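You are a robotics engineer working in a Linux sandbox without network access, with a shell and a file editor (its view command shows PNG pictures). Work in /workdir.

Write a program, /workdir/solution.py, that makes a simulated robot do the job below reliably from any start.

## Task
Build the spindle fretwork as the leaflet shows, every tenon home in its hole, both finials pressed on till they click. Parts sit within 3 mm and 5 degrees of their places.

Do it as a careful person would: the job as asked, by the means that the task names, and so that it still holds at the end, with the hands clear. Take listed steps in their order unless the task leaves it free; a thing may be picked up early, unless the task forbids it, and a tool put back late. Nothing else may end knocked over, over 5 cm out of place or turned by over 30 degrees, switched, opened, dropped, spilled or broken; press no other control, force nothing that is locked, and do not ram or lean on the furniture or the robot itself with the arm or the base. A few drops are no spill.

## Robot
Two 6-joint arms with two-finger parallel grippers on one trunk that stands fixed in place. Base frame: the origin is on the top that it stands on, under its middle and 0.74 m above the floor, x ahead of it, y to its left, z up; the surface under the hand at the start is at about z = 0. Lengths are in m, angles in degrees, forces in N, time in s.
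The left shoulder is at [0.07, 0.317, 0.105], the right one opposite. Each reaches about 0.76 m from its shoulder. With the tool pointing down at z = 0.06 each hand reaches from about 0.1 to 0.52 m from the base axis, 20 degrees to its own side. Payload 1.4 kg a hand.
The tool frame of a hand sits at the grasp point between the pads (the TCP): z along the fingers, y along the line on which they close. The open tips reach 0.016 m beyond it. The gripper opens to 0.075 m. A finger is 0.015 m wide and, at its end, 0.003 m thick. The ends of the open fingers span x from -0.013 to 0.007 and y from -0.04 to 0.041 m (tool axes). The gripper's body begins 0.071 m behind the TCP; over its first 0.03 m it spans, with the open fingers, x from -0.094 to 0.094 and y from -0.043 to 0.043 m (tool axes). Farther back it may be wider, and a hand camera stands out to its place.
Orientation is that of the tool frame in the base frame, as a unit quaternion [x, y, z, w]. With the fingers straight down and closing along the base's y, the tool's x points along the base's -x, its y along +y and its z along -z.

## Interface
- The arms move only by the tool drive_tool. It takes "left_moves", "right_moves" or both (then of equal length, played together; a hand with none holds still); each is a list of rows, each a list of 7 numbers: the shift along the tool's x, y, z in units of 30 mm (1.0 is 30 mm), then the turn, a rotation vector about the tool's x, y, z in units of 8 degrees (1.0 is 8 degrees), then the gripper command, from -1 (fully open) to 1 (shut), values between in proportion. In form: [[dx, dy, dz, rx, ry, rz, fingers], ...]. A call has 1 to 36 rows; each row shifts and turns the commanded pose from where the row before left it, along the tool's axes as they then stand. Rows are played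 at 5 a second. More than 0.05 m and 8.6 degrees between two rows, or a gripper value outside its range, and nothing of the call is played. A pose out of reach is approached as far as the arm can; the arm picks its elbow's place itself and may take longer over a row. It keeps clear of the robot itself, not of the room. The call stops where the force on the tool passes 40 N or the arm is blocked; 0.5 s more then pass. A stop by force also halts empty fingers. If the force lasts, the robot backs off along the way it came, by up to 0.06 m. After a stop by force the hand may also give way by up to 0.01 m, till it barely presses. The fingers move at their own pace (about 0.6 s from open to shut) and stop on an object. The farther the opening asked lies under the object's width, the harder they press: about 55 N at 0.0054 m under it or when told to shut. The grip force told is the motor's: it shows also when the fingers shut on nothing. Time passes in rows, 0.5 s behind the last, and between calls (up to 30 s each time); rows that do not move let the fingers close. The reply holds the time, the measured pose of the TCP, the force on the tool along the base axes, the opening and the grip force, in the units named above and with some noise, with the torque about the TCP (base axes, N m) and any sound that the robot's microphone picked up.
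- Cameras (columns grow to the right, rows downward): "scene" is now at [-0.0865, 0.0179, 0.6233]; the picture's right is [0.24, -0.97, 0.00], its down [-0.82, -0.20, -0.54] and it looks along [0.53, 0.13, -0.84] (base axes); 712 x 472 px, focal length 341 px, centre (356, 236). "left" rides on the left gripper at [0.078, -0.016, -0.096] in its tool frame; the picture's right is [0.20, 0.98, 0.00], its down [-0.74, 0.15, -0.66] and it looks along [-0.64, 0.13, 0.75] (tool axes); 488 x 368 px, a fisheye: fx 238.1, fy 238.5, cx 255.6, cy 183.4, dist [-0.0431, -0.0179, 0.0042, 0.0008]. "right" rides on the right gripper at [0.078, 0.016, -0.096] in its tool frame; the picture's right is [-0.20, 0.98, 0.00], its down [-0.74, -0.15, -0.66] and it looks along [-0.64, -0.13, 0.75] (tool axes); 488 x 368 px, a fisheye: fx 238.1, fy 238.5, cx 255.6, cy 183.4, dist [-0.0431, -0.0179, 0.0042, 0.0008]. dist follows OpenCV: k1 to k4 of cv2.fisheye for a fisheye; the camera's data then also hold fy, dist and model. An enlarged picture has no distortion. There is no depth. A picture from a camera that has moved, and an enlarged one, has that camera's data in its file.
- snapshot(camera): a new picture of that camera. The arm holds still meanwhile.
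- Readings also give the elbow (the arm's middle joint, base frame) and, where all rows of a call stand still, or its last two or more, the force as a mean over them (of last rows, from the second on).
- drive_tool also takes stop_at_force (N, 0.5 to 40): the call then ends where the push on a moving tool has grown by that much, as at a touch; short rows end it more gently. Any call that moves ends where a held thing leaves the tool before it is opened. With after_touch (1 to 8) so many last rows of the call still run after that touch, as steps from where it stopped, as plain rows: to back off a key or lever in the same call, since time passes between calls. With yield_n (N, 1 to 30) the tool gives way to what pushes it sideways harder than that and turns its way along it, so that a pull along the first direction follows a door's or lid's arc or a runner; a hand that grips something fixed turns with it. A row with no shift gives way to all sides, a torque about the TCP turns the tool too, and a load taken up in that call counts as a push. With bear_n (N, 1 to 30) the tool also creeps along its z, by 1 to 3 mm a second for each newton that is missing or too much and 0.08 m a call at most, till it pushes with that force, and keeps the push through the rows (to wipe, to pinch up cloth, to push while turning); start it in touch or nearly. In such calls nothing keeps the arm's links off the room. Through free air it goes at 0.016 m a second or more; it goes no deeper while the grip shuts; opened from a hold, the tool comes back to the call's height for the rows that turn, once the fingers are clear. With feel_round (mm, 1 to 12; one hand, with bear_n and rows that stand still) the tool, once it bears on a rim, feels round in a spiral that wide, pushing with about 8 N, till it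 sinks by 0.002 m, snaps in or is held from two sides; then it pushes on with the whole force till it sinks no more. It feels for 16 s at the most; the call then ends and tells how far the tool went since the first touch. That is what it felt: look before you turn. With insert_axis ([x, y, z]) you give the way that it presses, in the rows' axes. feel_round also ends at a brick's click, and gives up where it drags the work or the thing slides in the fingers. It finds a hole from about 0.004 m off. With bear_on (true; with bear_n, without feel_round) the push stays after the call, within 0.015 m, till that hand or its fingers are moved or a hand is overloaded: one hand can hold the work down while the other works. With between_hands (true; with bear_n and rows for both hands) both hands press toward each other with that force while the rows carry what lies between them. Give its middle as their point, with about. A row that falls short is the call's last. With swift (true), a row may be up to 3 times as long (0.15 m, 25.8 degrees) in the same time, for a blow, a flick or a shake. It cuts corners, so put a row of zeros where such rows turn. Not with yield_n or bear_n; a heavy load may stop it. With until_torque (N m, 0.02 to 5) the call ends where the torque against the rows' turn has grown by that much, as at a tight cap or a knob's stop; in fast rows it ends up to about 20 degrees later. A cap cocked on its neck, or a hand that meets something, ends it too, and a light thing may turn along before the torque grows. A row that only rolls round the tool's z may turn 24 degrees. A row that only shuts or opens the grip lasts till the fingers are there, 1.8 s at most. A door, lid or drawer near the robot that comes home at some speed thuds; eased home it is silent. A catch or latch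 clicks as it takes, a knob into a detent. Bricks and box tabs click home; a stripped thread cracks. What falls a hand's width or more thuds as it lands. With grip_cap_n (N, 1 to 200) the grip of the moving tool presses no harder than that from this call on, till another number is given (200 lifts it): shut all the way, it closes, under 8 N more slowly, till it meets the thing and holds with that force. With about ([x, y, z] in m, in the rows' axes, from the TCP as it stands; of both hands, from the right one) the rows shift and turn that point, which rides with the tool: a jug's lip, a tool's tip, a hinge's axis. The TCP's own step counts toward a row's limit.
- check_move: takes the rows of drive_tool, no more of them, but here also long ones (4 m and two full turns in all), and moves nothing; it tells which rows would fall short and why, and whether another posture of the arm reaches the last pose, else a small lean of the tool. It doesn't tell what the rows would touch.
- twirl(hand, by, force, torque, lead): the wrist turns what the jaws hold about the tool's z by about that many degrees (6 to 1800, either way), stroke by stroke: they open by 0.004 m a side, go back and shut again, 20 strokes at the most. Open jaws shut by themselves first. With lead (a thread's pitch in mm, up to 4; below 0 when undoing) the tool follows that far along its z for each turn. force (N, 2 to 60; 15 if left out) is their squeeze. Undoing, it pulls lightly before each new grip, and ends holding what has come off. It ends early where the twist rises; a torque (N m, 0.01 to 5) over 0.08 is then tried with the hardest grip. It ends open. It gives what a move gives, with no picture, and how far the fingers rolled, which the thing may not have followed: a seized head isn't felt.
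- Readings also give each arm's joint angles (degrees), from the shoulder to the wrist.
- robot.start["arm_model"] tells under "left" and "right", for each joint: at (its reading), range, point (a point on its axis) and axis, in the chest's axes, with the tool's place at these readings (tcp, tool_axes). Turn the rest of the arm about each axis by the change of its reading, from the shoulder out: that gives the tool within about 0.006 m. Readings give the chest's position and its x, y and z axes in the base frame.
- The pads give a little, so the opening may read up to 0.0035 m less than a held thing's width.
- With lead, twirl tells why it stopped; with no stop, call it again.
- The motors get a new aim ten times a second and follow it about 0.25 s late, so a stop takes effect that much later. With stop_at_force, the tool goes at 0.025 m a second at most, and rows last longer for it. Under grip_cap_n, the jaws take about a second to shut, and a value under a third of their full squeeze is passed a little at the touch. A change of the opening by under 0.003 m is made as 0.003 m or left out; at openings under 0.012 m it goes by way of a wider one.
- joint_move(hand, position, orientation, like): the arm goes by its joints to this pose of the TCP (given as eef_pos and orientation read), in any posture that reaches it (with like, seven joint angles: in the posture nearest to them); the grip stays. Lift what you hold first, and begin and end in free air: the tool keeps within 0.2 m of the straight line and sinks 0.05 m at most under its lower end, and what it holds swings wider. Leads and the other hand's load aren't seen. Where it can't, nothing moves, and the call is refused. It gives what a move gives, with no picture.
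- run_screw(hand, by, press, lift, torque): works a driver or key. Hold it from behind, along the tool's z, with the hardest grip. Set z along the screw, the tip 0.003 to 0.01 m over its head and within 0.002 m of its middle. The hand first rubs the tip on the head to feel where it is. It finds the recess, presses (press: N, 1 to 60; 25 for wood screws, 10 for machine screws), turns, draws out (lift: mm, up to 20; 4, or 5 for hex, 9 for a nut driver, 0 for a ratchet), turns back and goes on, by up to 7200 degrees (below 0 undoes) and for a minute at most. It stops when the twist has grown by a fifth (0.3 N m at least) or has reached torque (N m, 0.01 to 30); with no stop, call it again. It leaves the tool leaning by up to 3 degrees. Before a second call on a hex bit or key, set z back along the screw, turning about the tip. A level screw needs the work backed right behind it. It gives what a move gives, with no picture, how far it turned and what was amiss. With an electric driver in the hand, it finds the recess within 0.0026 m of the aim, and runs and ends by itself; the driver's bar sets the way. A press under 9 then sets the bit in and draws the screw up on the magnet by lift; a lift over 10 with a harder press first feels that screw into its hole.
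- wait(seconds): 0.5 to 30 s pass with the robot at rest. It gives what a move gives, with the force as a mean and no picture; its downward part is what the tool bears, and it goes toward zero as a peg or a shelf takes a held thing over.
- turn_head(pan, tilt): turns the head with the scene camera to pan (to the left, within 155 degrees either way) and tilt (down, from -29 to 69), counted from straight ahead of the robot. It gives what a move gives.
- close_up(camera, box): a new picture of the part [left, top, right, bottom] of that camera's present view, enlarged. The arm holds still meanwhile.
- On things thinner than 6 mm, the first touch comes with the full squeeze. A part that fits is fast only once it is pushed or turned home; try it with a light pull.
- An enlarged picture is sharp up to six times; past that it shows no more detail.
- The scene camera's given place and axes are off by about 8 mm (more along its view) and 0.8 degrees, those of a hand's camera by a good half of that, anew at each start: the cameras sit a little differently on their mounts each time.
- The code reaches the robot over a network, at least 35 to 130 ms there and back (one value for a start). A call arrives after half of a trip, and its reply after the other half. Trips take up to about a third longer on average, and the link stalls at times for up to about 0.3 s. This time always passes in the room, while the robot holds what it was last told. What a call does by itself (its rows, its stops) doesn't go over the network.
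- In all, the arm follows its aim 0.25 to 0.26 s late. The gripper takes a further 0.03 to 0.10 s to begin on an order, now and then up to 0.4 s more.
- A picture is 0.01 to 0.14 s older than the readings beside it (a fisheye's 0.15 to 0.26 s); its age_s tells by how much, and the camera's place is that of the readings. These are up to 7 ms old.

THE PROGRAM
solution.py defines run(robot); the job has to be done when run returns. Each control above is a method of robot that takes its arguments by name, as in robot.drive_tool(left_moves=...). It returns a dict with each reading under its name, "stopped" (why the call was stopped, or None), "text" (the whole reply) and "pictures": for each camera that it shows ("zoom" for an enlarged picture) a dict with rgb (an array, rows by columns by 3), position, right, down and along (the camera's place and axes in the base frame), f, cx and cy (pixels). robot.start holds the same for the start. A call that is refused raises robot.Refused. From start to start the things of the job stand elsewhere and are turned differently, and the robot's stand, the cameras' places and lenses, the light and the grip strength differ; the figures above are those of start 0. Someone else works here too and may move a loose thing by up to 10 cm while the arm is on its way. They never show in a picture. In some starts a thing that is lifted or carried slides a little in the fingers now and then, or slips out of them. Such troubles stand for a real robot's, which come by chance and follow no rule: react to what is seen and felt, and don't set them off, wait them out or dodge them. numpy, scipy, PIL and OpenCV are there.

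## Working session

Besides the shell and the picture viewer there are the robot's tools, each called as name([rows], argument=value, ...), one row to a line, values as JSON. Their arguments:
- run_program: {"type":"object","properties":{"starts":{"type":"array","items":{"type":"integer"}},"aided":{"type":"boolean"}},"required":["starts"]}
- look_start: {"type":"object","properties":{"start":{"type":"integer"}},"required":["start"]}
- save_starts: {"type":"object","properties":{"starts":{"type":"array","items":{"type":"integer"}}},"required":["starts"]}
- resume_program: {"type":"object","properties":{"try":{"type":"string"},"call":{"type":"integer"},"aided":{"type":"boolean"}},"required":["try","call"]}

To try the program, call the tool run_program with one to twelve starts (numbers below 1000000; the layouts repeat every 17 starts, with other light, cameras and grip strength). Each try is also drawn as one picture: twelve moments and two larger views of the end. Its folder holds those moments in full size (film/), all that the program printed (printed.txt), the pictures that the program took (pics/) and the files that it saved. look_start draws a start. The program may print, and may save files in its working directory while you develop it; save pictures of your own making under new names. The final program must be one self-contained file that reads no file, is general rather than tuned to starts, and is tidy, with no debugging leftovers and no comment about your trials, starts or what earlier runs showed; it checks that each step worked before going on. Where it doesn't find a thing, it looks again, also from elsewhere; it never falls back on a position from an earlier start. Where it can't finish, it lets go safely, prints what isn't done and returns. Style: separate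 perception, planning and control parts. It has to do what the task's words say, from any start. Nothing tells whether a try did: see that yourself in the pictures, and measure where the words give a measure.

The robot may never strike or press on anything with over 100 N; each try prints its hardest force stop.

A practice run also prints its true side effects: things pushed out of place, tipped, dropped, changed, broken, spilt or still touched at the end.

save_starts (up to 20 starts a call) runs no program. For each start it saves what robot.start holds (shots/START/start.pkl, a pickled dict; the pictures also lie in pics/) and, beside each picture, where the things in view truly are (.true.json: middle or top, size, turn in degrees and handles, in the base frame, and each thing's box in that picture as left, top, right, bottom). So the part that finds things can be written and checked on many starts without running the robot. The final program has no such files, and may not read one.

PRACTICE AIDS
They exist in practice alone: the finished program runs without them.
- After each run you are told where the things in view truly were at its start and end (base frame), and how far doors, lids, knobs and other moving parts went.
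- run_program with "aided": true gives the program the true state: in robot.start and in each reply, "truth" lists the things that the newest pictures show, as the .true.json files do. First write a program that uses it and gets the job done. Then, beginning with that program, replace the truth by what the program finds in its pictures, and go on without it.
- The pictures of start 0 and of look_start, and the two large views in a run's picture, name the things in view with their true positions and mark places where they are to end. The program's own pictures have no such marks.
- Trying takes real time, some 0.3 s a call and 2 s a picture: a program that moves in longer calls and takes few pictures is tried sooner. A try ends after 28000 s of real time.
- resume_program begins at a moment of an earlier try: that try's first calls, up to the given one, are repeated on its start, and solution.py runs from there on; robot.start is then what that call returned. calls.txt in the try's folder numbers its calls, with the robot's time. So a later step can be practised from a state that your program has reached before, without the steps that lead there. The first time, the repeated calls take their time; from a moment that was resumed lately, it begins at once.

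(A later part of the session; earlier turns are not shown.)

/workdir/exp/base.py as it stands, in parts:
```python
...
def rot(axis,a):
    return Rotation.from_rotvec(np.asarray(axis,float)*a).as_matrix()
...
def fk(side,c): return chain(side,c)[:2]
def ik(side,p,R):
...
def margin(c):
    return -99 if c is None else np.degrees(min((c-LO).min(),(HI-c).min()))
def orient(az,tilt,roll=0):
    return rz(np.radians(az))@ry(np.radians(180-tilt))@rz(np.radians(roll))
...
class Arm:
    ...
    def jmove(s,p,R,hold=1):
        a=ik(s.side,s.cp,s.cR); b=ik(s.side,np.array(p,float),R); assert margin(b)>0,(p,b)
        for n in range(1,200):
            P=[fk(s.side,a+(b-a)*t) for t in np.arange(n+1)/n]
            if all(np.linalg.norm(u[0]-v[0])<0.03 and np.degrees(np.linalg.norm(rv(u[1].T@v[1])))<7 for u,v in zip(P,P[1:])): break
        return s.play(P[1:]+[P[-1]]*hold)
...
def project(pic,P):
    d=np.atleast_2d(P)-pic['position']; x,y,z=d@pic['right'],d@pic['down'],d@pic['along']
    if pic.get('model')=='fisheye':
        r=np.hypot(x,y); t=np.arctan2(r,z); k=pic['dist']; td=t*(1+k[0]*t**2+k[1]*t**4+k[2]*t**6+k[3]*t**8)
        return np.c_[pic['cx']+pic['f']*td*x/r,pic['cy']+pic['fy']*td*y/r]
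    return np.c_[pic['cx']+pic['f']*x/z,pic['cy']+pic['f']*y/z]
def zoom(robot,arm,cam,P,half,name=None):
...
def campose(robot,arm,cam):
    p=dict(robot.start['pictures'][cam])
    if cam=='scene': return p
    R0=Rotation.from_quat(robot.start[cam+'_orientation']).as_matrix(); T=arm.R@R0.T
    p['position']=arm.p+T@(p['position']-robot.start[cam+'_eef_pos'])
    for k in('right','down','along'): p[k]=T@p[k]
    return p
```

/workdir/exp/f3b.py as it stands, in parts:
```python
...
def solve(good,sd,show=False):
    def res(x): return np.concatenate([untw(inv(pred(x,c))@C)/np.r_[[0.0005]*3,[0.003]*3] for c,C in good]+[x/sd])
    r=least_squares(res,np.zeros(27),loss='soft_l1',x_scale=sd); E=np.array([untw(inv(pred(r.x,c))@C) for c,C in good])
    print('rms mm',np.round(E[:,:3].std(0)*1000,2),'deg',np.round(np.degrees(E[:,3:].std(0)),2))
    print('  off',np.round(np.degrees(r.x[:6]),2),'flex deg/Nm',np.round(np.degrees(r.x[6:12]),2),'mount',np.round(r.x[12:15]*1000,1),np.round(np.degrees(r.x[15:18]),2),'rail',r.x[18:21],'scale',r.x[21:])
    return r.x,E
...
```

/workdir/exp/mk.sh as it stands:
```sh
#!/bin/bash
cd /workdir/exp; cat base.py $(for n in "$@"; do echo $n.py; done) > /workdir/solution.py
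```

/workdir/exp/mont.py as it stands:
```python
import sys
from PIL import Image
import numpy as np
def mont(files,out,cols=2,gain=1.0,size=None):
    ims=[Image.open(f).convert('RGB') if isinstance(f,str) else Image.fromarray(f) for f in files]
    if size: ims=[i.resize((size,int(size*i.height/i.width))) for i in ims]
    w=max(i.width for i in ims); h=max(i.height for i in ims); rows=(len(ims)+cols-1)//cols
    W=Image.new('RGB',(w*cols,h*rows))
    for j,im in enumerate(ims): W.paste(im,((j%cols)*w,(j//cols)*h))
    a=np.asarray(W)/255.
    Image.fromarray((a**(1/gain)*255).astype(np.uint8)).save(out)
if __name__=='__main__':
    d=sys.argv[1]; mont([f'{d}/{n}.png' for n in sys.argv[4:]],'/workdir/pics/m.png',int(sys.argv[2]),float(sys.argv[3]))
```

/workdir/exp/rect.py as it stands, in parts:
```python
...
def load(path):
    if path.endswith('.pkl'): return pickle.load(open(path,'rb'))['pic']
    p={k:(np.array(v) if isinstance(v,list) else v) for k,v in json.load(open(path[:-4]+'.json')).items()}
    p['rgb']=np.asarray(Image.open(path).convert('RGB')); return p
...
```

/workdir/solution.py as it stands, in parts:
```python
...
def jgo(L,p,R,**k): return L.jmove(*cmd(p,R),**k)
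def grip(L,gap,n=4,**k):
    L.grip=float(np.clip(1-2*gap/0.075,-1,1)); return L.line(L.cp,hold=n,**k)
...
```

View /workdir/pics/m.png

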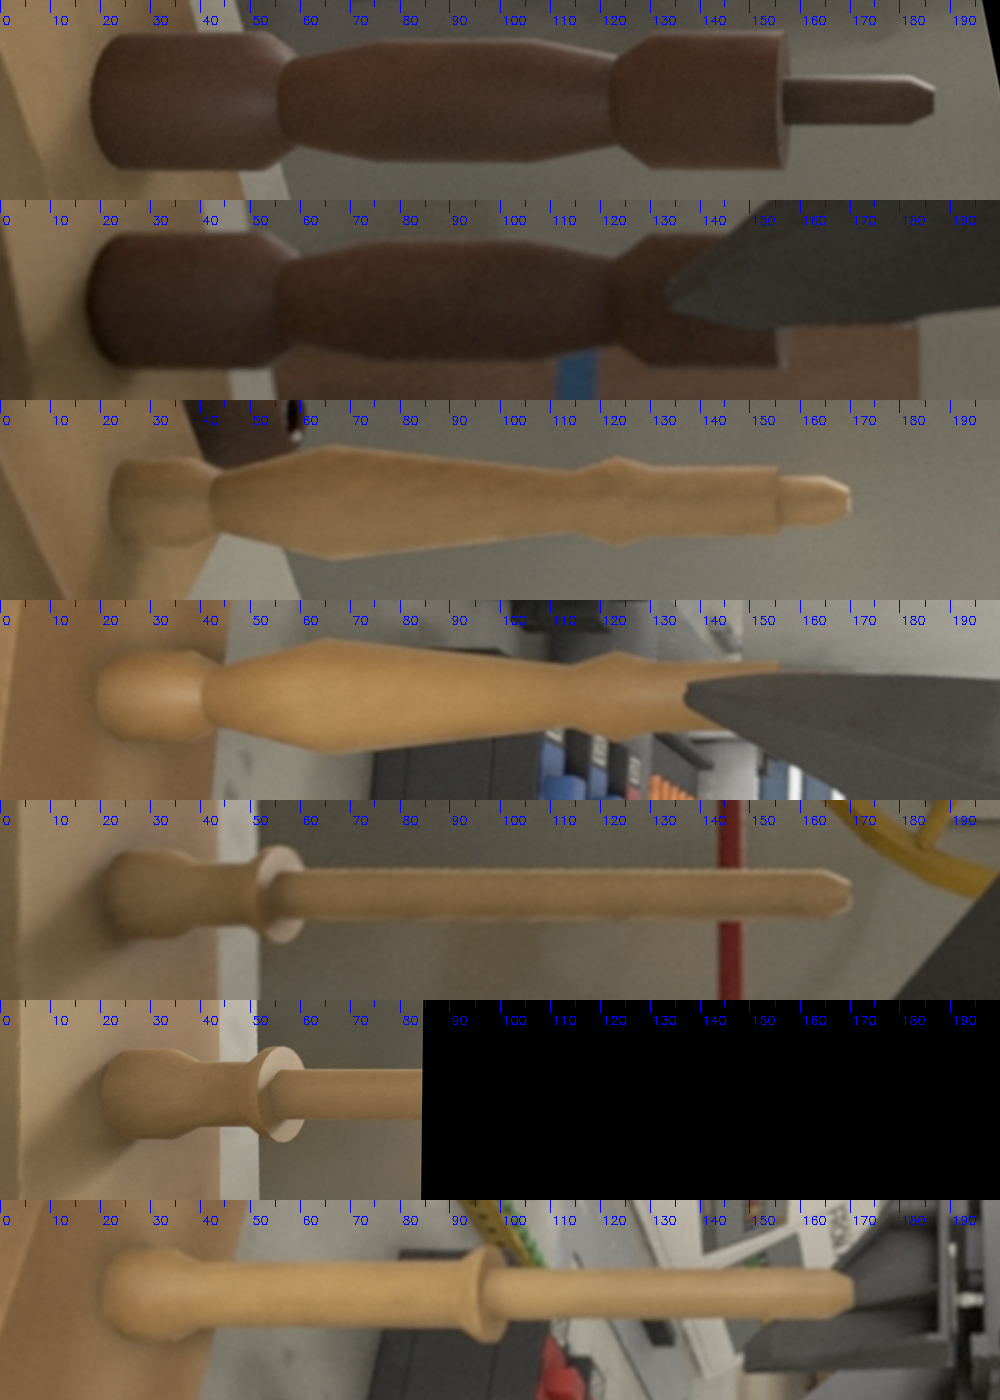

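```bash
cd /workdir/src; cat > a_geometry.py <<'E'
"""Builds the spindle fretwork: posts, spindles, dowels, balls, top rail, finials.

Parts of this file: geometry, arm model, perception, planning, control, the job.
Lengths are in metres and angles in radians unless a name says otherwise.
Poses are 4 x 4 matrices; small changes of pose are (shift, rotation vector).
"""
import itertools

import cv2
import numpy as np
from scipy.spatial import ConvexHull
from scipy.spatial.transform import Rotation

# ======================================================================================
# Geometry
# ======================================================================================

MM = 1e-3
DEG = np.pi / 180
UP = np.array([0.0, 0.0, 1.0])
OUTLINE, CREASE, RIM = range(3)


def unit(v):
    return v / (np.linalg.norm(v, axis=-1, keepdims=True) + 1e-12)


def heading(angle):
    return np.array([np.cos(angle), np.sin(angle), 0.0])


def rot_x(a):
    c, s = np.cos(a), np.sin(a)
    return np.array([[1, 0, 0], [0, c, -s], [0, s, c]])


def rot_y(a):
    c, s = np.cos(a), np.sin(a)
    return np.array([[c, 0, s], [0, 1, 0], [-s, 0, c]])


def rot_z(a):
    c, s = np.cos(a), np.sin(a)
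    return np.array([[c, -s, 0], [s, c, 0], [0, 0, 1]])


def rot_exp(w):
    return cv2.Rodrigues(np.array(w, float))[0]


def rot_log(R):
    w = 0.5 * np.array([R[2, 1] - R[1, 2], R[0, 2] - R[2, 0], R[1, 0] - R[0, 1]])
    sine, cosine = np.linalg.norm(w), (np.trace(R) - 1) / 2
    if cosine < -0.9:
        return Rotation.from_matrix(R).as_rotvec()
    return w if sine < 1e-9 else w * np.arctan2(sine, cosine) / sine


def angle_between(a, b):
    return np.arctan2(np.linalg.norm(np.cross(a, b)), np.dot(a, b))


def rot_onto(a, b):
    """The shortest turn that takes direction a to direction b."""
    axis = np.cross(a, b)
    if np.linalg.norm(axis) < 1e-9:
        axis = np.cross(a, [0.6, 0.8, 0.0]) + np.cross(a, [0.0, 0.0, 0.1])
    return rot_exp(unit(axis) * angle_between(a, b))


def pose(R=None, p=None):
    T = np.eye(4)
    if R is not None:
        T[:3, :3] = R
    if p is not None:
        T[:3, 3] = p
    return T


def inverse(T):
    return pose(T[:3, :3].T, -T[:3, :3].T @ T[:3, 3])


def carry(T, points):
    return np.asarray(points, float) @ T[:3, :3].T + T[:3, 3]


def pose_exp(change):
    return pose(rot_exp(change[3:]), change[:3])


def pose_log(T):
    return np.r_[T[:3, 3], rot_log(T[:3, :3])]


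def shifted(T, shift):
    return pose(T[:3, :3], T[:3, 3] + shift)


def blend(A, B, t):
    turn = rot_log(A[:3, :3].T @ B[:3, :3])
    return pose(A[:3, :3] @ rot_exp(t * turn), (1 - t) * A[:3, 3] + t * B[:3, 3])


def spread(shift, turn):
    """Covariance of a pose from its deviations in mm and degrees (one or three of each)."""
    return np.diag(np.r_[np.ones(3) * shift * MM, np.ones(3) * turn * DEG] ** 2)


def respread(cov, T):
    """Covariance of pose F @ T, given that of pose F."""
    R, p = T[:3, :3], T[:3, 3]
    A = np.zeros((6, 6))
    A[:3, :3] = A[3:, 3:] = R.T
    A[:3, 3:] = R.T @ np.cross(np.eye(3), p).T
    return A @ cov @ A.T


class Turned:
    """A solid of revolution about z. The profile (radius, height; mm) runs counter-clockwise."""

    CELL = 0.25 * MM
    BORDER = 25 * MM

    def __init__(self, profile):
        self.profile = np.array(profile, float) * MM
        self.steps = np.diff(self.profile, axis=0)
        self.normals = unit(self.steps[:, ::-1] * [1, -1])
        self.radius = self.profile[:, 0].max()
        self.low, self.high = self.profile[:, 1].min(), self.profile[:, 1].max()
        self.middle = np.array([0, 0, (self.low + self.high) / 2])
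        self.reach = np.hypot(self.radius, (self.high - self.low) / 2)
        self.field = self._distance_field()

    def _distance_field(self):
        r, h = np.meshgrid(np.arange(0, self.radius + self.BORDER, self.CELL),
                           np.arange(self.low - self.BORDER, self.high + self.BORDER, self.CELL))
        nearest, inside = np.full(r.shape, np.inf), np.zeros(r.shape, bool)
        for (r0, h0), (dr, dh) in zip(self.profile, self.steps):
            t = np.clip(((r - r0) * dr + (h - h0) * dh) / (dr * dr + dh * dh), 0, 1)
            nearest = np.minimum(nearest, np.hypot(r - r0 - t * dr, h - h0 - t * dh))
            if dh:
                inside ^= ((h0 > h) != (h0 + dh > h)) & (r < r0 + (h - h0) * dr / dh)
        return np.where(inside, -nearest, nearest)

    def distance(self, points):
        r = np.hypot(points[..., 0], points[..., 1]) / self.CELL
        h = (points[..., 2] - self.low + self.BORDER) / self.CELL
        col = np.clip(np.rint(r), 0, self.field.shape[1] - 1)
        row = np.clip(np.rint(h), 0, self.field.shape[0] - 1)
        return self.field[row.astype(int), col.astype(int)] + 0.8 * self.CELL * np.hypot(r - col, h - row)

    def hides(self, eye, points, margin):
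        """Which points have their line of sight to the eye cut by this solid, grown by margin."""
        ray, size = eye - points, self.radius + max(margin, 0)
        a = (ray[:, :2] ** 2).sum(1) + 1e-12
        mid = -(ray[:, :2] * points[:, :2]).sum(1) / a
        half = np.sqrt(np.maximum(mid ** 2 - ((points[:, :2] ** 2).sum(1) - size ** 2) / a, 0))
        ends = (np.array([self.low - margin, self.high + margin]) - points[:, 2:]) / (ray[:, 2:] + 1e-12)
        first = np.maximum(np.maximum(mid - half, ends.min(1)), 2 * max(margin, 0) / np.linalg.norm(ray, axis=1))
        last = np.minimum(np.minimum(mid + half, ends.max(1)), 1)
        hit = last > first
        t = first[hit, None] + (last - first)[hit, None] * np.linspace(0.02, 0.98, 20)
        hit[hit] = self.distance(points[hit, None] + t[..., None] * ray[hit, None]).min(1, initial=1) < margin
        return hit

    def contour(self, eye, step):
        """Edge points seen from the eye: (points, tangents, outward directions, kinds)."""
        away, bearing = max(np.hypot(eye[0], eye[1]), 1e-6), np.arctan2(eye[1], eye[0])
        count, ring = len(self.steps), np.allclose(self.profile[0], self.profile[-1])
        pieces = []

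        def spin(rh, angles):
            return np.c_[rh[..., 0] * np.cos(angles), rh[..., 0] * np.sin(angles), rh[..., 1] + 0 * angles]

        for i, (start, run, normal) in enumerate(zip(self.profile, self.steps, self.normals)):
            if normal[0] > 0.05:
                cosine = (normal @ start - normal[1] * eye[2]) / (normal[0] * away)
                n = max(1, round(np.linalg.norm(run) / step))
                for side in (-1, 1) if abs(cosine) < 0.97 else ():
                    angles = np.full(n, bearing + side * np.arccos(cosine))
                    along = start + run * ((np.arange(n) + 0.5) / n)[:, None]
                    pieces.append((spin(along, angles), spin(run, angles), spin(normal, angles), np.full(n, OUTLINE)))
            if i == 0 and not ring:
                continue
            before = self.normals[(i - 1) % count]
            bend = np.arctan2(before[0] * normal[1] - before[1] * normal[0], before @ normal)
            n = max(12, round(2 * np.pi * start[0] / step))
            angles = (np.arange(n) + 0.5) * 2 * np.pi / n
            sight = np.c_[away * np.cos(angles) - start[0], np.full(n, eye[2] - start[1])]
            facing = sight @ np.array([before, normal]).T > 0
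            bore = min(before[0], normal[0]) < -0.95
            outline = (facing[:, 0] != facing[:, 1]) & (bend > 0)
            crease = facing.all(1) & (bend > 0) & (bore or bend > 60 * DEG)
            keep = outline | crease
            angles = angles[keep] + bearing
            outward = np.array([-1.0, 0.0]) if bore else before + normal
            kinds = np.where(bore, RIM, np.where(outline[keep], OUTLINE, CREASE))
            pieces.append((spin(start, angles), spin(np.array([1.0, 0.0]), angles + np.pi / 2),
                           spin(outward, angles), kinds))
        pieces = [np.concatenate(column) for column in zip(*pieces)]
        seen = ~self.hides(eye, pieces[0], -0.3 * MM)
        return [column[seen] for column in pieces]

    def spheres(self):
        """Balls (x, y, z, radius) that stand in for the solid in clearance checks."""
        heights = np.linspace(self.low + 4 * MM, self.high - 4 * MM, max(2, int((self.high - self.low) / (8 * MM))))
        probes = np.c_[np.full(len(heights), self.radius), 0 * heights, heights]
        return np.c_[probes * UP, self.radius - np.maximum(self.distance(probes), 0)]


class Convex:
    """The convex hull of some corners."""

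    def __init__(self, corners):
        self.corners = np.array(corners, float)
        self.faces = np.unique(ConvexHull(self.corners).equations.round(7), axis=0)
        self.middle = (self.corners.min(0) + self.corners.max(0)) / 2
        self.reach = np.linalg.norm(self.corners - self.middle, axis=1).max()

    def distance(self, points):
        return (points @ self.faces[:, :3].T + self.faces[:, 3]).max(-1)

    def hides(self, eye, points, margin):
        ray = eye - points
        height = points @ self.faces[:, :3].T + self.faces[:, 3] - margin
        slope = ray @ self.faces[:, :3].T + 1e-12
        t = -height / slope
        first = np.maximum(np.where(slope < 0, t, 0).max(1), 4 * max(margin, 0) / np.linalg.norm(ray, axis=1))
        return np.minimum(np.where(slope > 0, t, 1).min(1), 1) > first


class Bar(Convex):
    """A block, long in x, with its origin under its middle and a row of holes in its top."""

    def __init__(self, size, holes=(), bore=0.0):
        self.size = np.array(size, float) * MM
        self.half = self.size / 2
        self.holes = np.array([[x * MM, 0, self.size[2]] for x in holes]).reshape(-1, 3)
        self.bore = bore * MM
        super().__init__(np.array(list(itertools.product((-1, 1), (-1, 1), (0, 2)))) * self.half)

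    def distance(self, points):
        beyond = np.abs(points - self.middle) - self.half
        return np.linalg.norm(np.maximum(beyond, 0), axis=-1) + np.minimum(beyond.max(-1), 0)

    def contour(self, eye, step):
        axes, sight, pieces = np.eye(3), eye - self.middle, []
        for a, sb, sc in itertools.product(range(3), (-1, 1), (-1, 1)):
            b, c = (a + 1) % 3, (a + 2) % 3
            facing = int(sb * sight[b] > self.half[b]) + int(sc * sight[c] > self.half[c])
            if facing:
                n = max(4, round(self.size[a] / step / (2 if a == 0 else 1)))
                outward = sb * axes[b] + sc * axes[c]
                along = ((np.arange(n) + 0.5) / n * 2 - 1)[:, None] * axes[a]
                pieces.append((self.middle + (along + outward) * self.half, np.tile(axes[a], (n, 1)),
                               np.tile(outward, (n, 1)), np.full(n, OUTLINE if facing == 1 else CREASE)))
        n = max(12, round(2 * np.pi * self.bore / step))
        spokes = np.array([heading(a) for a in np.arange(n) * 2 * np.pi / n])
        for hole in self.holes if sight[2] > self.half[2] else ():
            pieces.append((hole + self.bore * spokes, np.cross(UP, spokes), -spokes, np.full(n, RIM)))
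        return [np.concatenate(column) for column in zip(*pieces)]

    def spheres(self):
        r = self.half[2]
        grid = itertools.product(np.linspace(r - self.half[0], self.half[0] - r, 25), (r - self.half[1], 0, self.half[1] - r))
        return np.array([[x, y, r, r] for x, y in grid])


# The kit. Rods have their origin at the lower shoulder, balls in the middle, finials at the mouth.
TENON = [(0, -19), (2.7, -19), (5, -14), (5, 0)]
TIP = [(5, 138), (2.7, 143), (0, 143)]


def dowel_shape(collar):
    return Turned(TENON + [(9, 0), (9, 8), (6.5, 14), (6.5, collar - 6), (9.5, collar - 2), (9.5, collar), (5, collar)] + TIP)


SHAPES = {
    "post": Turned(TENON + [(14, 0), (14, 26), (9, 32), (12, 48), (12, 80), (9, 98), (14, 104), (14, 130),
                            (5, 130), (5, 155), (2.7, 160), (0, 160)]),
    "spindle": Turned(TENON + [(9, 0), (9, 12), (6.5, 18), (11.5, 40), (6.5, 88), (9, 98), (7, 104), (7, 130),
                               (5, 130)] + TIP),
    "low dowel": dowel_shape(30),
    "high dowel": dowel_shape(72),
    "ball": Turned([(5.4, -12)] + [(14 * np.cos(a), 14 * np.sin(a)) for a in np.linspace(-65, 65, 11) * DEG]
                   + [(5.4, 12), (5.4, -12)]),
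    "finial": Turned([(0, 14), (5, 14), (5, 0), (11, 0), (11, 12), (7.5, 16), (12, 24), (10, 32), (1, 41), (0, 41)]),
    "bottom rail": Bar((350, 70, 24), range(-150, 151, 50), 5.3),
    "top rail": Bar((350, 40, 18), range(-150, 151, 50), 5.5),
    "rack": Bar((260, 60, 26), (-99, -33, 33, 99), 5.3),
}
E
cd ../exp; cat > e5.py <<'E'
def run(robot):
    L=Arm(robot,'left'); Rr=Arm(robot,'right')
    def zz(P,half,name):
        pic=campose(robot,L,'left'); u=project(pic,np.array(P,float))[0]+OFFPX; h=half*pic['f']/np.linalg.norm(np.array(P)-pic['position'])
        box=np.clip([u[0]-h,u[1]-h,u[0]+h,u[1]+h],0,[488,368,488,368])
        if box[2]-box[0]>10 and box[3]-box[1]>10: keep(name,robot.close_up(camera='left',box=[float(b) for b in box]))
    OFFPX=np.array([0,0])
    def wide(name): keep(name,robot.close_up(camera='left',box=[115,0,395,230]))
    for n,P,h in [('s_fin1',[0.397,0.111,0.012],0.035),('s_fin2',[0.207,0.026,0.012],0.035),('s_ball1',[0.162,0.085,0.013],0.03),('s_ball2',[0.324,-0.166,0.013],0.03)]:
        zoom(robot,L,'scene',np.array(P)+[0.012,0,0],h,n)
    L.jmove([0.2,0.55,0.30],orient(60,45)); L.jmove([0.3,0.3,0.29],orient(0,40))
    k=0
    def view(p,o,targets,via=None):
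        nonlocal k
        if via is not None: jgo(L,via,orient(*o))
        jgo(L,p,orient(*o),hold=2); wide('v%02d_w'%k)
        for j,(P,h) in enumerate(targets): zz(P,h,'v%02d_%d'%(k,j))
        k+=1
    def rod(x,y,top=0.169): return [([x,y,0.06],0.05),([x,y,top-0.04],0.05)]
    view([0.30,0.37,0.17],(60,45),rod(0.305,0.436,0.186)+rod(0.371,0.435,0.186),[0.30,0.30,0.24])
    view([0.25,0.38,0.15],(75,45),rod(0.24,0.437)+rod(0.305,0.436,0.186))
    view([0.40,0.38,0.15],(45,45),rod(0.437,0.434)+rod(0.371,0.435,0.186),[0.33,0.3,0.16])
    view([0.39,0.14,0.06],(-30,25),[([0.397,0.111,0.012],0.035)],[0.36,0.2,0.16])
    view([0.40,0.11,0.07],(-100,20),[([0.397,0.111,0.012],0.035)])
    view([0.40,0.11,0.09],(50,10),[([0.397,0.111,0.012],0.035)],[0.40,0.18,0.13])
    view([0.30,0.02,0.15],(-65,45),rod(0.318,-0.051)+rod(0.252,-0.055),[0.33,0.15,0.16])
    view([0.21,0.01,0.15],(-85,45),rod(0.186,-0.058)+rod(0.252,-0.055))
    view([0.20,0.04,0.07],(-70,20),[([0.207,0.026,0.012],0.035),([0.162,0.085,0.013],0.03)],[0.2,0.08,0.15])
    view([0.16,0.06,0.055],(-90,30),[([0.207,0.026,0.012],0.035),([0.162,0.085,0.013],0.025)])
    view([0.17,0.06,0.07],(-150,10),[([0.207,0.026,0.012],0.035),([0.162,0.085,0.013],0.025)],[0.17,0.1,0.1])
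    keep('fing_o',robot.close_up(camera='left',box=[150,100,370,260]))
    grip(L,0.03,5); keep('fing_m',robot.close_up(camera='left',box=[190,110,320,240])); print(L.gap)
    grip(L,0,5); keep('fing_c',robot.close_up(camera='left',box=[190,110,320,240])); print(L.gap)
E
./mk.sh cal0 e5; cat > dry.py <<'E'
# dry run of an experiment script against an ideal robot: checks IK and typos
import pickle,numpy as np,os,sys,tempfile
from base import *
class Fake:
    class Refused(Exception): pass
    def __init__(s,n=0):
        s.start=pickle.load(open(f'/workdir/shots/{n}/start.pkl','rb')); s.r=dict(s.start); s.r['left_mean force']=s.r['right_mean force']=[0,0,0]
    def drive_tool(s,left_moves=None,right_moves=None,**k):
        for side,m in(('left',left_moves),('right',right_moves)):
            if not m: continue
            p=np.array(s.r[side+'_eef_pos']); R=Rotation.from_quat(s.r[side+'_orientation']).as_matrix()
            for w in m:
                p=p+R@np.array(w[:3])*0.03; R=R@rot(np.radians(w[3:6]),8)
                if margin(ik(side,p,R))<0: print('LIMIT',side,p)
            s.r[side+'_eef_pos']=list(p); s.r[side+'_orientation']=list(Rotation.from_matrix(R).as_quat())
        return dict(s.r)
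    def close_up(s,camera,box): return {'stopped':None,'text':'','pictures':{'zoom':s.start['pictures'][camera]}}
    def snapshot(s,camera): return dict(s.r)
    def wait(s,seconds): return dict(s.r)
os.chdir(tempfile.mkdtemp()); g={}; exec(open('/workdir/solution.py').read(),g); 
import io,contextlib
b=io.StringIO()
with contextlib.redirect_stdout(b): g['run'](Fake())
print('dry ok',[l for l in b.getvalue().split('\n') if 'LIMIT' in l][:5])
E
python3 dry.py
```

```text
Traceback (most recent call last):
  File "/workdir/exp/dry.py", line 23, in <module>
    with contextlib.redirect_stdout(b): g['run'](Fake())
                                        ~~~~~~~~^^^^^^^^
  File "<string>", line 132, in run
  File "<string>", line 127, in view
  File "<string>", line 107, in jgo
  File "<string>", line 103, in cmd
AssertionError: ([0.3, 0.3, 0.24], array([-21.1888, -10.7971,  91.8592,  89.3076, -44.1751, -76.3151]))
```

```bash
cd /workdir/exp; sed -i 's/\[0.30,0.30,0.24\]/[0.30,0.30,0.2]/' e5.py; ./mk.sh cal0 e5; python3 dry.py
```

```text
dry ok []
```

run_program(starts=[0])

```text
start 0: the program ran to its end; ended at 66 s after 69 calls; force stops 0; side effects: none; picture: runs/007_start0/film.png
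truly, at the start (base frame, m): wide bottom rail middle [0.311, 0.213, 0.012], turned -89.0 degrees; dark end post middle [0.305, 0.436, 0.097], turned -91.0 degrees; low collar dowel middle [0.186, -0.058, 0.088], turned -87.0 degrees; turned spindle middle [0.437, 0.434, 0.088], turned -91.0 degrees; high collar dowel middle [0.318, -0.051, 0.088], turned -87.0 degrees; turned spindle middle [0.252, -0.055, 0.088], turned -87.0 degrees; low collar dowel middle [0.24, 0.437, 0.088], turned -91.0 degrees; dark end post middle [0.371, 0.435, 0.097], turned -91.0 degrees; drilled ball middle [0.473, 0.51, 0.013], turned 109.0 degrees; drilled ball middle [0.324, -0.166, 0.013], turned 67.0 degrees; drilled ball middle [0.162, 0.085, 0.013], turned 66.0 degrees; narrow top rail middle [0.465, 0.184, 0.009], turned -84.0 degrees; acorn finial middle [0.207, 0.026, 0.012], turned 179.0 degrees; acorn finial middle [0.397, 0.111, 0.012], turned 74.0 degrees; red twenty amp breaker middle [0.38, -0.275, 0.033], turned -90.0 degrees; yellow twenty five amp breaker middle [0.38, -0.33, 0.033], turned -90.0 degrees
truly, at the end (base frame, m): wide bottom rail middle [0.311, 0.213, 0.012], turned -89.0 degrees; dark end post middle [0.305, 0.436, 0.097], turned -91.0 degrees; low collar dowel middle [0.186, -0.058, 0.088], turned -87.0 degrees; turned spindle middle [0.437, 0.434, 0.088], turned -91.0 degrees; high collar dowel middle [0.318, -0.051, 0.088], turned -87.0 degrees; turned spindle middle [0.252, -0.055, 0.088], turned -87.0 degrees; low collar dowel middle [0.24, 0.437, 0.088], turned -91.0 degrees; dark end post middle [0.371, 0.435, 0.097], turned -91.0 degrees; drilled ball middle [0.473, 0.51, 0.013], turned 109.0 degrees; drilled ball middle [0.324, -0.166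, 0.013], turned 67.0 degrees; drilled ball middle [0.162, 0.085, 0.013], turned 66.0 degrees; narrow top rail middle [0.465, 0.184, 0.009], turned -84.0 degrees; acorn finial middle [0.254, 0.106, 0.012], turned -129.0 degrees; acorn finial middle [0.397, 0.111, 0.012], turned 74.0 degrees; red twenty amp breaker middle [0.38, -0.275, 0.033], turned -90.0 degrees; yellow twenty five amp breaker middle [0.38, -0.33, 0.033], turned -90.0 degrees
s_fin1 [353. 182. 383. 212.] 5348.0 174.9 845.2 (472, 712, 3)
s_fin2 [371. 260. 406. 295.] 4612.5 -83.5 -324.6 (472, 712, 3)
s_ball1 [339. 276. 369. 307.] 5243.5 384.4 -611.9 (472, 712, 3)
s_ball2 [476. 234. 503. 261.] 5456.8 -1779.2 49.6 (472, 712, 3)
0.0304
0.0
```

```bash
cd /workdir; python3 - <<'E'
import sys,glob; sys.path.insert(0,'exp')
from mont import mont
d=sorted(glob.glob('runs/*'))[-1]+'/'; print(d)
mont([d+n+'.png' for n in 's_fin1 s_fin2 s_ball2 fing_o v03_0 v04_0 v05_0 v08_0 v09_0 v09_1 v10_0 fing_m'.split()],'pics/m.png',4,1.3,size=400)
E
```

```text
runs/007_start0/
```

View /workdir/pics/m.png

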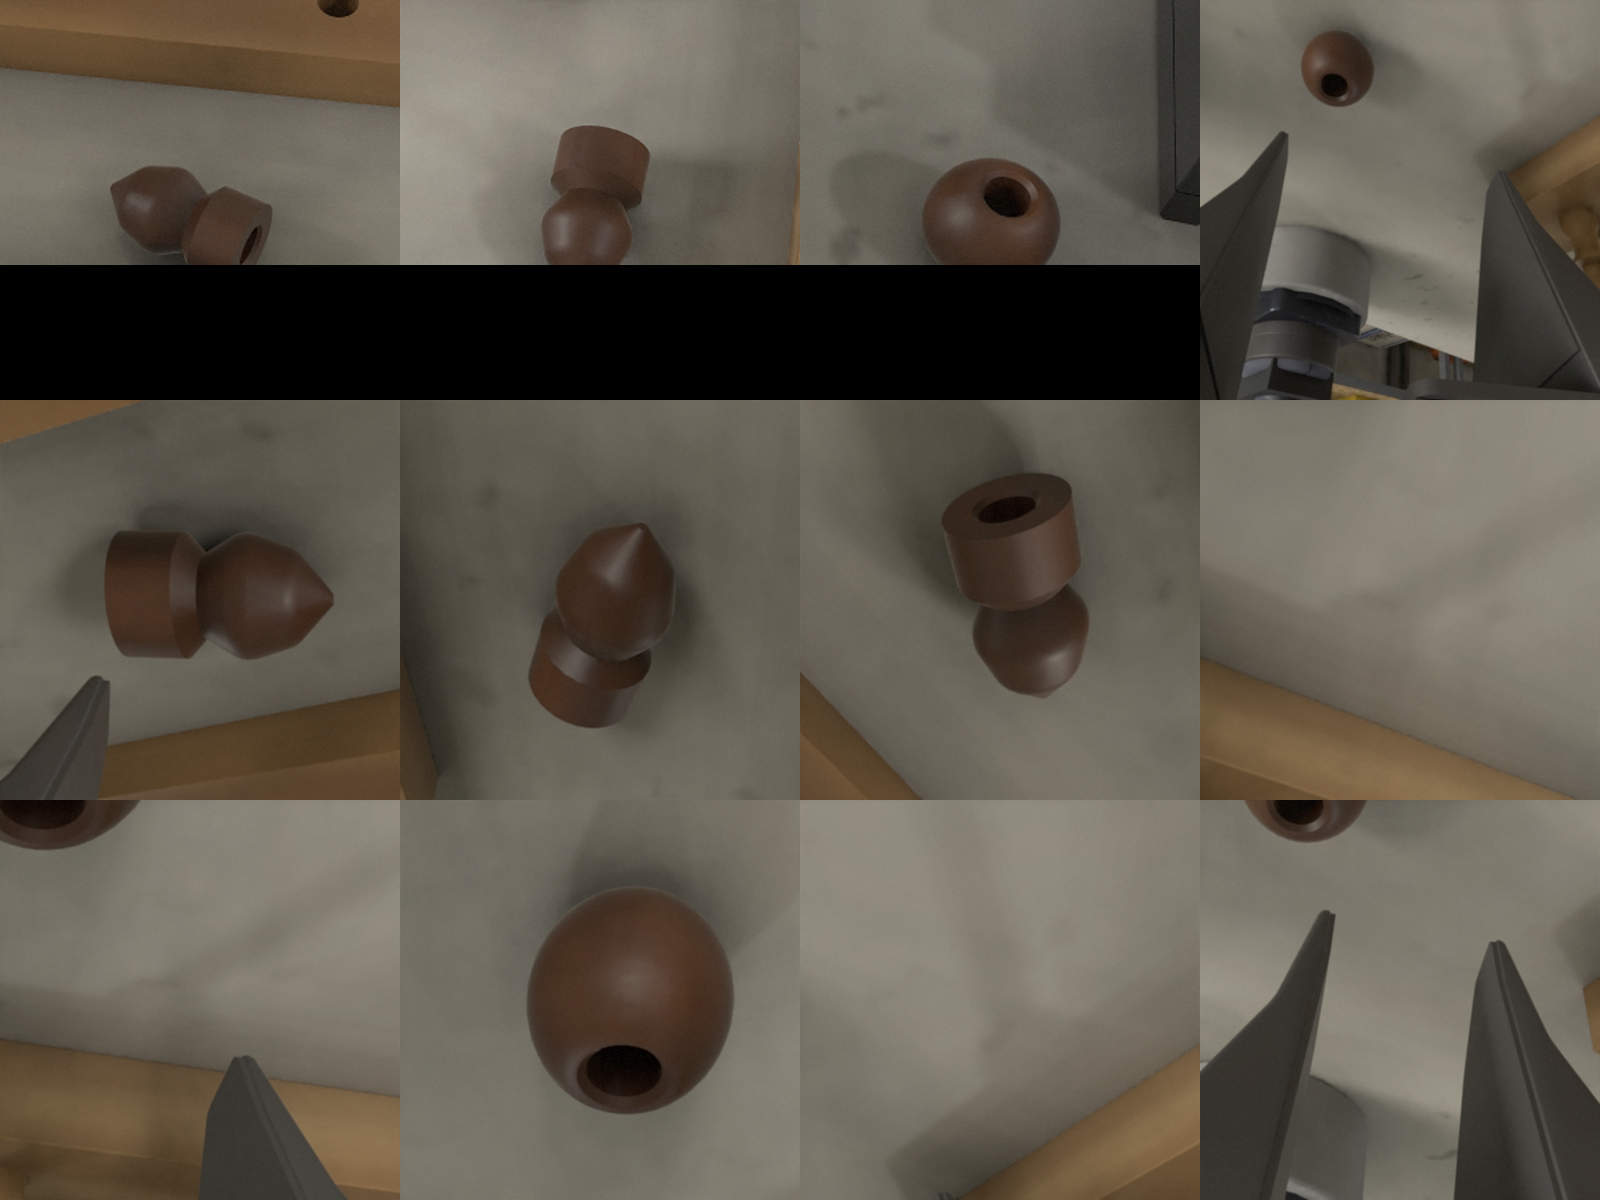

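```bash
cd /workdir/src; cat > c1_align.py <<'E'


# ======================================================================================
# Perception: laying a shape over a picture
# ======================================================================================

def woodness(rgb):
    """How much redder than grey each colour is: near 0 on the table, 0.3 to 0.6 on wood."""
    return (2 * rgb[..., 0] - rgb[..., 1] - rgb[..., 2]) / (rgb.sum(-1) + 12)


def is_wood(redness):
    return np.clip((redness - 0.08) / 0.12, 0, 1)


class View:
    """A distortion-free picture. Points handed to it are in its camera's frame."""

    def __init__(self, picture, balance=(1.0, 1.0, 1.0)):
        self.told = camera_pose(picture)
        self.focal, self.centre = picture["f"], np.array([picture["cx"], picture["cy"]])
        self.size = np.array(picture["rgb"].shape[1::-1])
        self.rgb = cv2.GaussianBlur(picture["rgb"].astype(np.float32), (0, 0), 0.9) * np.float32(balance)
        red, green, blue = cv2.split(self.rgb)
        self.colour = cv2.merge([(red + green + blue) / 3, 1.2 * (red - blue), 1.2 * (red - green)])
        self.traits = cv2.merge([np.log(self.colour[..., 0] + 10), woodness(self.rgb)])

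    def project(self, points):
        return points[..., :2] / np.maximum(points[..., 2:], 5 * MM) * self.focal + self.centre

    def holds(self, pixels, border=3):
        return ((pixels > border) & (pixels < self.size - 1 - border)).all(-1)

    @staticmethod
    def read(image, pixels):
        return cv2.remap(image, pixels.astype(np.float32), None, cv2.INTER_LINEAR, borderMode=cv2.BORDER_REPLICATE)

    def edge_likeness(self, pixels, normals, kinds, across):
        """From 0 to 1: how well the colours on both sides of each pixel suit an edge of that kind."""
        inner, outer = self.read(self.traits, pixels - across * normals), self.read(self.traits, pixels + across * normals)
        darker, redder = inner[..., 0] - outer[..., 0], inner[..., 1] - outer[..., 1]
        contrast = np.tanh(np.hypot(darker / 0.25, redder / 0.15))
        parting = np.clip(redder / 0.15, 0, 1)
        likeness = np.where(kinds == OUTLINE, contrast * (0.6 + 0.4 * parting), 0.6 * contrast * (1 - 0.7 * parting))
        likeness = np.where(kinds == RIM, np.tanh(np.maximum(darker, 0) / 0.35), likeness)
        return likeness * is_wood(inner[..., 1])


def camera_pose(picture):
    u, _, v = np.linalg.svd(np.c_[picture["right"], picture["down"], picture["along"]])
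    return pose(u @ v, picture["position"])


class Trace:
    """The edges that a shape at pose T should show in a view; screens are (shape, pose) that may hide it."""

    def __init__(self, view, shape, T, screens=(), pitch=5.0):
        self.view, self.T = view, T
        eye = inverse(T)[:3, 3]
        self.scale = view.focal / max(np.linalg.norm(eye - shape.middle), 0.06)
        points, tangents, outward, kinds = shape.contour(eye, max(pitch / self.scale, shape.reach / 120))
        seen = carry(T, points)
        keep = (seen[:, 2] > 0.02) & view.holds(view.project(seen))
        self.share = keep.mean() if len(keep) else 0.0
        for screen, place in screens:
            back = inverse(place)
            keep[keep] = ~screen.hides(back[:3, 3], carry(back, seen[keep]), 1.2 * MM)
        self.open_share = keep.mean() if len(keep) else 0.0
        self.points, self.kinds, seen = points[keep], kinds[keep], seen[keep]
        self.pixels = view.project(seen)
        along = unit(view.project(seen + 1e-4 * tangents[keep] @ T[:3, :3].T) - self.pixels)
        out = view.project(seen + 1e-4 * outward[keep] @ T[:3, :3].T) - self.pixels
        self.normals = along[:, ::-1] * [1, -1]
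        self.normals *= np.where((self.normals * out).sum(1) < 0, -1, 1)[:, None]
        pull = np.c_[self.normals, -(self.normals * seen[:, :2]).sum(1) / seen[:, 2]] * view.focal / seen[:, 2:] @ T[:3, :3]
        self.slopes = np.c_[pull, np.cross(self.points, pull)]

    def __len__(self):
        return len(self.points)

    def likeness(self, poses, across, most=140):
        """Mean edge likeness of these edge points for each of many poses."""
        pick = slice(None, None, 1 + len(self) // most)
        scores = []
        for part in np.array_split(poses, 1 + len(poses) // 4000):
            pixels = self.view.project(self.points[pick] @ part[:, :3, :3].transpose(0, 2, 1) + part[:, None, :3, 3])
            score = self.view.edge_likeness(pixels, self.normals[pick], self.kinds[pick], across)
            scores.append(np.where(self.view.holds(pixels, 0), score, 0.2).mean(1))
        return np.concatenate(scores)

    def find_edges(self, leeway):
        """For each edge point, the offset (pixels, outward) of the best edge near it and a weight."""
        view, rows = self.view, np.arange(len(self))
        t = np.arange(-int(2.5 * leeway) - 3, int(2.5 * leeway) + 4)
        normals = self.normals[:, None]
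        line, side = self.pixels[:, None] + normals * t[:, None], normals[..., ::-1] * [1.5, -1.5]
        colours = sum(view.read(view.colour, line + k * side) for k in (-1, 0, 1))
        steep = np.linalg.norm(colours[:, 2:] - colours[:, :-2], axis=2)
        peaks = (steep[:, 1:-1] >= steep[:, 2:]) & (steep[:, 1:-1] > steep[:, :-2])
        sharp = np.tanh(steep[:, 1:-1] / (colours[:, 2:-2, 0] + 40) / 0.1)
        merit = peaks * sharp * view.edge_likeness(line[:, 2:-2], normals, self.kinds[:, None], 2.5 + view.focal / 2500)
        best = (merit * np.exp(-0.5 * (t[2:-2] / leeway) ** 2)).argmax(1)
        a, b, c = (steep[rows, best + k] for k in range(3))
        return t[best + 2] + np.clip(0.5 * (a - c) / np.minimum(a - 2 * b + c, -1e-6), -1, 1), np.tanh(merit[rows, best] / 0.3)


class Fit:
    """A shape's pose T in a view, with what the edges alone say about its change from the expected pose."""

    def __init__(self, T, information=None, pull=None, quality=0.0, edges=0, surprise=0.0, open_share=0.0):
        self.T, self.information, self.pull = T, information, pull
        self.quality, self.edges, self.surprise, self.open_share = quality, edges, surprise, open_share

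    @property
    def merit(self):
        return self.quality - 0.004 * self.surprise


def many_poses(T, changes):
    poses = np.tile(np.eye(4), (len(changes), 1, 1))
    poses[:, :3, :3], poses[:, :3, 3] = Rotation.from_rotvec(changes[:, 3:]).as_matrix(), changes[:, :3]
    return T @ poses


def search(trace, cov):
    """Likely poses around the traced one, by a random search that narrows; also the leeway left (pixels)."""
    values, vectors = np.linalg.eigh(cov)
    root = vectors * np.sqrt(np.maximum(values, 0))
    effect, mix = np.linalg.eigh(root.T @ trace.slopes.T @ trace.slopes @ root / len(trace))
    effect, modes = np.sqrt(np.maximum(effect, 1e-9)), root @ mix
    level = effect.max()
    if level < 2.5:
        return [trace.T], max(2.0, 1.5 * level)
    rng = np.random.default_rng(0)
    kept, draws = np.zeros((1, 6)), int(np.clip(12 * np.prod(np.maximum(effect / 6, 1)), 400, 4000))
    while level > 1.5:
        noise = rng.normal(size=(draws, 6)) * np.minimum(1.3 * level / effect, 1.3) * (effect > 0.7)
        trial = np.r_[kept, kept[np.arange(draws) % len(kept)] + noise]
        across = float(np.clip(level / 2, 2, max(2, 3.5 * MM * trace.scale)))
        score = trace.likeness(many_poses(trace.T, trial @ modes.T), across) - 0.003 * (trial ** 2).sum(1)
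        kept, level = [], level * 0.55
        for candidate in trial[np.argsort(-score)[:150]]:
            if len(kept) < 8 and all(np.linalg.norm((candidate - other) * effect) > 0.7 * level + 2 for other in kept):
                kept.append(candidate)
        kept, draws = np.array(kept), 500
    return list(many_poses(trace.T, kept[:3] @ modes.T)), 4.0


def refine(view, shape, expected, cov, T, screens, leeway):
    """Pulls the pose T onto the nearest edges, held by the expected pose and its covariance."""
    stiffness = np.zeros((7, 7))
    stiffness[:6, :6], stiffness[6, 6] = np.linalg.inv(cov + spread(0.01, 0.001)), 1 / 0.3 ** 2
    for leeway in (leeway, leeway, 0.7 * leeway + 0.5, 2.2, 1.8, 1.5):
        trace = Trace(view, shape, T, screens)
        if len(trace) < 12:
            return Fit(T)
        offsets, merit = trace.find_edges(leeway)
        slopes = np.c_[trace.slopes, trace.kinds == OUTLINE]
        gone, step = np.r_[pose_log(inverse(expected) @ T), 0], np.zeros(7)
        noise = np.hypot(0.3, 0.06 * MM * trace.scale) * np.sqrt(max(1, len(trace) / 80))
        for _ in range(5):
            weights = merit / (1 + ((offsets - slopes @ step) / (0.45 * leeway)) ** 2) ** 1.5 / noise ** 2
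            information = (slopes.T * weights) @ slopes
            step = np.linalg.solve(information + stiffness, (slopes.T * weights) @ offsets - stiffness @ gone)
        T = T @ pose_exp(step[:6])
    pull = (slopes.T * weights) @ offsets + information @ gone
    bias = information[:6, 6] / (information[6, 6] + stiffness[6, 6])
    telling = np.where(trace.kinds == CREASE, 0.2, 1.0)
    close = np.abs(offsets - slopes @ step) < 0.9 + 0.1 * MM * trace.scale
    total = (gone + step)[:6]
    return Fit(T, information[:6, :6] - np.outer(bias, information[6, :6]), pull[:6] - bias * pull[6],
               np.average(close * merit, weights=telling), len(trace), total @ stiffness[:6, :6] @ total, trace.open_share)


def align(view, shape, expected, cov, screens=()):
    """The best fit of a shape that is expected at some pose, give or take the covariance."""
    trace = Trace(view, shape, expected, screens)
    if len(trace) < 12:
        return Fit(expected)
    roam = cov.copy()
    if isinstance(shape, Turned):
        roam[5], roam[:, 5] = 0, 0
    starts, leeway = search(trace, roam)
    return max((refine(view, shape, expected, cov, T, screens, leeway) for T in starts), key=lambda fit: fit.merit)
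E
cd ../exp; cat > lib.py <<'E'
import glob,pickle,json,sys,numpy as np
sys.path.insert(0,'/workdir/exp')
from mont import mont
from PIL import Image
np.set_printoptions(precision=4,suppress=True,linewidth=170)
exec(compile(''.join(open(f).read() for f in sorted(glob.glob('/workdir/src/[a-z]*.py'))),'/workdir/solution.py','exec'),globals())
def load(path):
    if path.endswith('.pkl'): return pickle.load(open(path,'rb'))['pic']
    p={k:(np.array(v) if isinstance(v,list) else v) for k,v in json.load(open(path[:-4]+'.json')).items()}
    p['rgb']=np.asarray(Image.open(path).convert('RGB')); return p
def canvas(view): return ((np.clip(view.rgb,0,255)/255.)**0.75*255).astype(np.uint8).copy()
def paint(img,view,shape,T,screens=(),col=None):
    t=Trace(view,shape,T,screens)
    for q,k in zip(t.pixels,t.kinds): cv2.circle(img,tuple(np.round(q*16).astype(int)),12,col or [(0,255,0),(0,200,255),(255,255,0)][k],-1,cv2.LINE_AA,4)
    return img
E
cat > f5.py <<'E'
from lib import *
import base,time
x,M=pickle.load(open('x0.pkl','rb'))
def cam(v):
    H=v.told@inverse(M); c=base.ik('left',H[:3,3],H[:3,:3]); p,R=base.fk('left',c+x[:6])
    return pose_exp(np.r_[x[18:20],0,0,0,x[20]])@pose(R,p)@M@pose_exp(x[12:18])
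def up(x_,y_): return pose(None,[x_,y_,0.026])
def lying(x_,y_,yaw): 
    R=rot_z(yaw*DEG)@rot_y(90*DEG); return pose(R,np.array([x_,y_,0.012])-R[:,2]*0.0205)
TH=[('post',up(.305,.436)),('post',up(.371,.435)),('spindle',up(.437,.434)),('low dowel',up(.24,.437)),('high dowel',up(.318,-.051)),('spindle',up(.252,-.055)),('low dowel',up(.186,-.058)),
 ('ball',pose(None,[.162,.085,.013])),('finial',lying(.397,.111,74)),('rack',pose(rot_z(-1*DEG),[.3378,.4355,0])),('rack',pose(rot_z(3*DEG),[.285,-.0528,0])),('bottom rail',pose(rot_z(-89*DEG),[.311,.213,0])),('top rail',pose(rot_z(-84*DEG),[.465,.184,0]))]
files=sorted(glob.glob('../runs/007_start0/v*.pkl'))+[f'../runs/004_start0/{n}.pkl' for n in 'post post_t post_b spin spin_t low_t low_b high spin2'.split()]
if __name__=='__main__':
  out=[];ims=[]
  for f in files:
    v=View(load(f)); B=inverse(cam(v)); img=canvas(v); s=[]; t0=time.time()
    for i,(k,T) in enumerate(TH):
        scr=[(SHAPES[a],B@b) for j,(a,b) in enumerate(TH) if j!=i]
        if len(Trace(v,SHAPES[k],B@T,scr))<40: continue
        ft=align(v,SHAPES[k],B@T,spread(2.5,0.8 if k not in('ball','finial') else 2),scr); paint(img,v,SHAPES[k],ft.T,scr); s.append('%s %.2f/%d'%(k,ft.quality,ft.edges))
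        out.append((f,i,ft.T,ft.quality,scr))
    print(f[-10:-4],'%.1fs'%(time.time()-t0),'; '.join(s)); ims.append(img)
  pickle.dump([(a,b,c,d) for a,b,c,d,e in out],open('fits5.pkl','wb'))
  mont([ims[i] for i in (0,1,4,5,6,9,10,11,14,15,16,18)],'../pics/m.png',4,size=420)
E
python3 f5.py
```

```text
/v00_0 0.4s post 0.89/171; post 0.98/82; low dowel 0.96/78; rack 0.94/59
/v00_1 0.3s post 0.68/236; post 0.88/73
/v00_2 0.5s post 0.80/61; post 0.88/193; spindle 0.79/144; rack 0.94/71
/v00_3 0.3s post 0.65/227; spindle 0.71/112
/v00_w 0.5s post 0.92/122; post 0.97/102; spindle 0.90/78; low dowel 0.81/102; rack 0.98/82; bottom rail 0.97/55
/v01_0 0.4s post 0.88/87; low dowel 0.85/202; rack 0.97/89
/v01_1 0.3s post 0.88/55; low dowel 0.98/166
/v01_2 0.3s post 0.85/185; post 0.85/131; rack 0.91/55
/v01_3 0.3s post 0.59/223; post 0.76/78
/v01_w 0.5s post 0.67/118; post 0.79/100; spindle 0.86/76; low dowel 0.82/100; rack 0.97/83; bottom rail 0.96/59
/v02_0 0.3s post 0.88/102; spindle 0.80/174; rack 0.98/91
/v02_1 0.2s post 0.00/0; spindle 0.84/200
/v02_2 0.4s post 0.81/70; post 0.87/142; spindle 0.78/53; rack 0.95/62
/v02_3 0.4s post 0.78/59; post 0.40/198; spindle 1.00/44
/v02_w 0.4s post 0.78/70; post 0.68/134; spindle 0.87/96; rack 0.97/58; top rail 0.99/41
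/v03_0 0.2s finial 0.59/170; top rail 0.64/80
/v03_w 0.2s finial 0.87/48; rack 0.91/45; bottom rail 0.99/98; top rail 0.81/164
/v04_0 0.1s finial 0.49/192
/v04_w 0.3s high dowel 0.83/50; low dowel 0.44/48; finial 0.78/48; rack 0.80/105; bottom rail 0.91/134; top rail 0.83/163
/v05_0 0.1s finial 0.51/268
/v05_w 0.2s finial 0.79/62; rack 0.35/40; bottom rail 0.83/225; top rail 0.86/210
/v06_0 0.3s high dowel 0.87/217; spindle 0.91/67; rack 0.98/80
/v06_1 0.2s high dowel 0.98/214
/v06_2 0.3s spindle 0.82/129; low dowel 0.90/137; rack 0.98/56
/v06_3 0.2s spindle 0.81/171; low dowel 1.00/44
/v06_w 0.4s high dowel 0.88/98; spindle 0.77/96; low dowel 0.86/75; rack 0.97/99; bottom rail 0.96/48
/v07_0 0.2s low dowel 0.88/201; rack 0.98/78
/v07_1 0.2s low dowel 1.00/164
/v07_2 0.4s high dowel 0.88/101; spindle 0.83/166; low dowel 0.83/46; rack 0.98/64
/v07_3 0.2s spindle 0.88/206
/v07_w 0.4s high dowel 0.75/82; spindle 0.86/94; low dowel 0.85/96; rack 0.94/103
/v08_0 0.1s rack 0.98/55
/v08_1 0.2s ball 0.78/226
/v08_w 0.4s high dowel 0.35/51; spindle 0.82/48; low dowel 0.60/68; ball 0.85/67; rack 0.59/111; bottom rail 0.89/66
/v09_0 0.2s ball 0.77/109; rack 0.81/82
/v09_1 0.2s ball 0.80/289
/v09_w 0.3s high dowel 0.23/46; spindle 0.02/40; low dowel 0.84/59; ball 0.90/66; rack 0.82/100; bottom rail 0.87/42
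/v10_0 0.1s rack 0.99/36
/v10_1 0.2s ball 0.79/323
/v10_w 0.3s low dowel 0.52/60; ball 0.97/58; rack 0.50/56
0/post 0.5s post 0.75/132; post 0.90/126; spindle 0.89/64; low dowel 0.85/120; rack 0.97/90; bottom rail 0.96/98
post_t 0.2s post 0.48/241
post_b 0.2s post 0.74/186; rack 0.93/62
0/spin 0.3s post 0.80/230; spindle 0.87/160; rack 0.96/83
spin_t 0.2s spindle 0.84/173
/low_t 0.2s low dowel 0.97/127
/low_b 0.2s low dowel 0.83/187; rack 0.95/81
0/high 0.3s high dowel 0.91/152; spindle 0.75/154; rack 0.94/126
/spin2 0.4s high dowel 0.90/114; spindle 0.73/116; low dowel 0.89/124; rack 0.97/88
```

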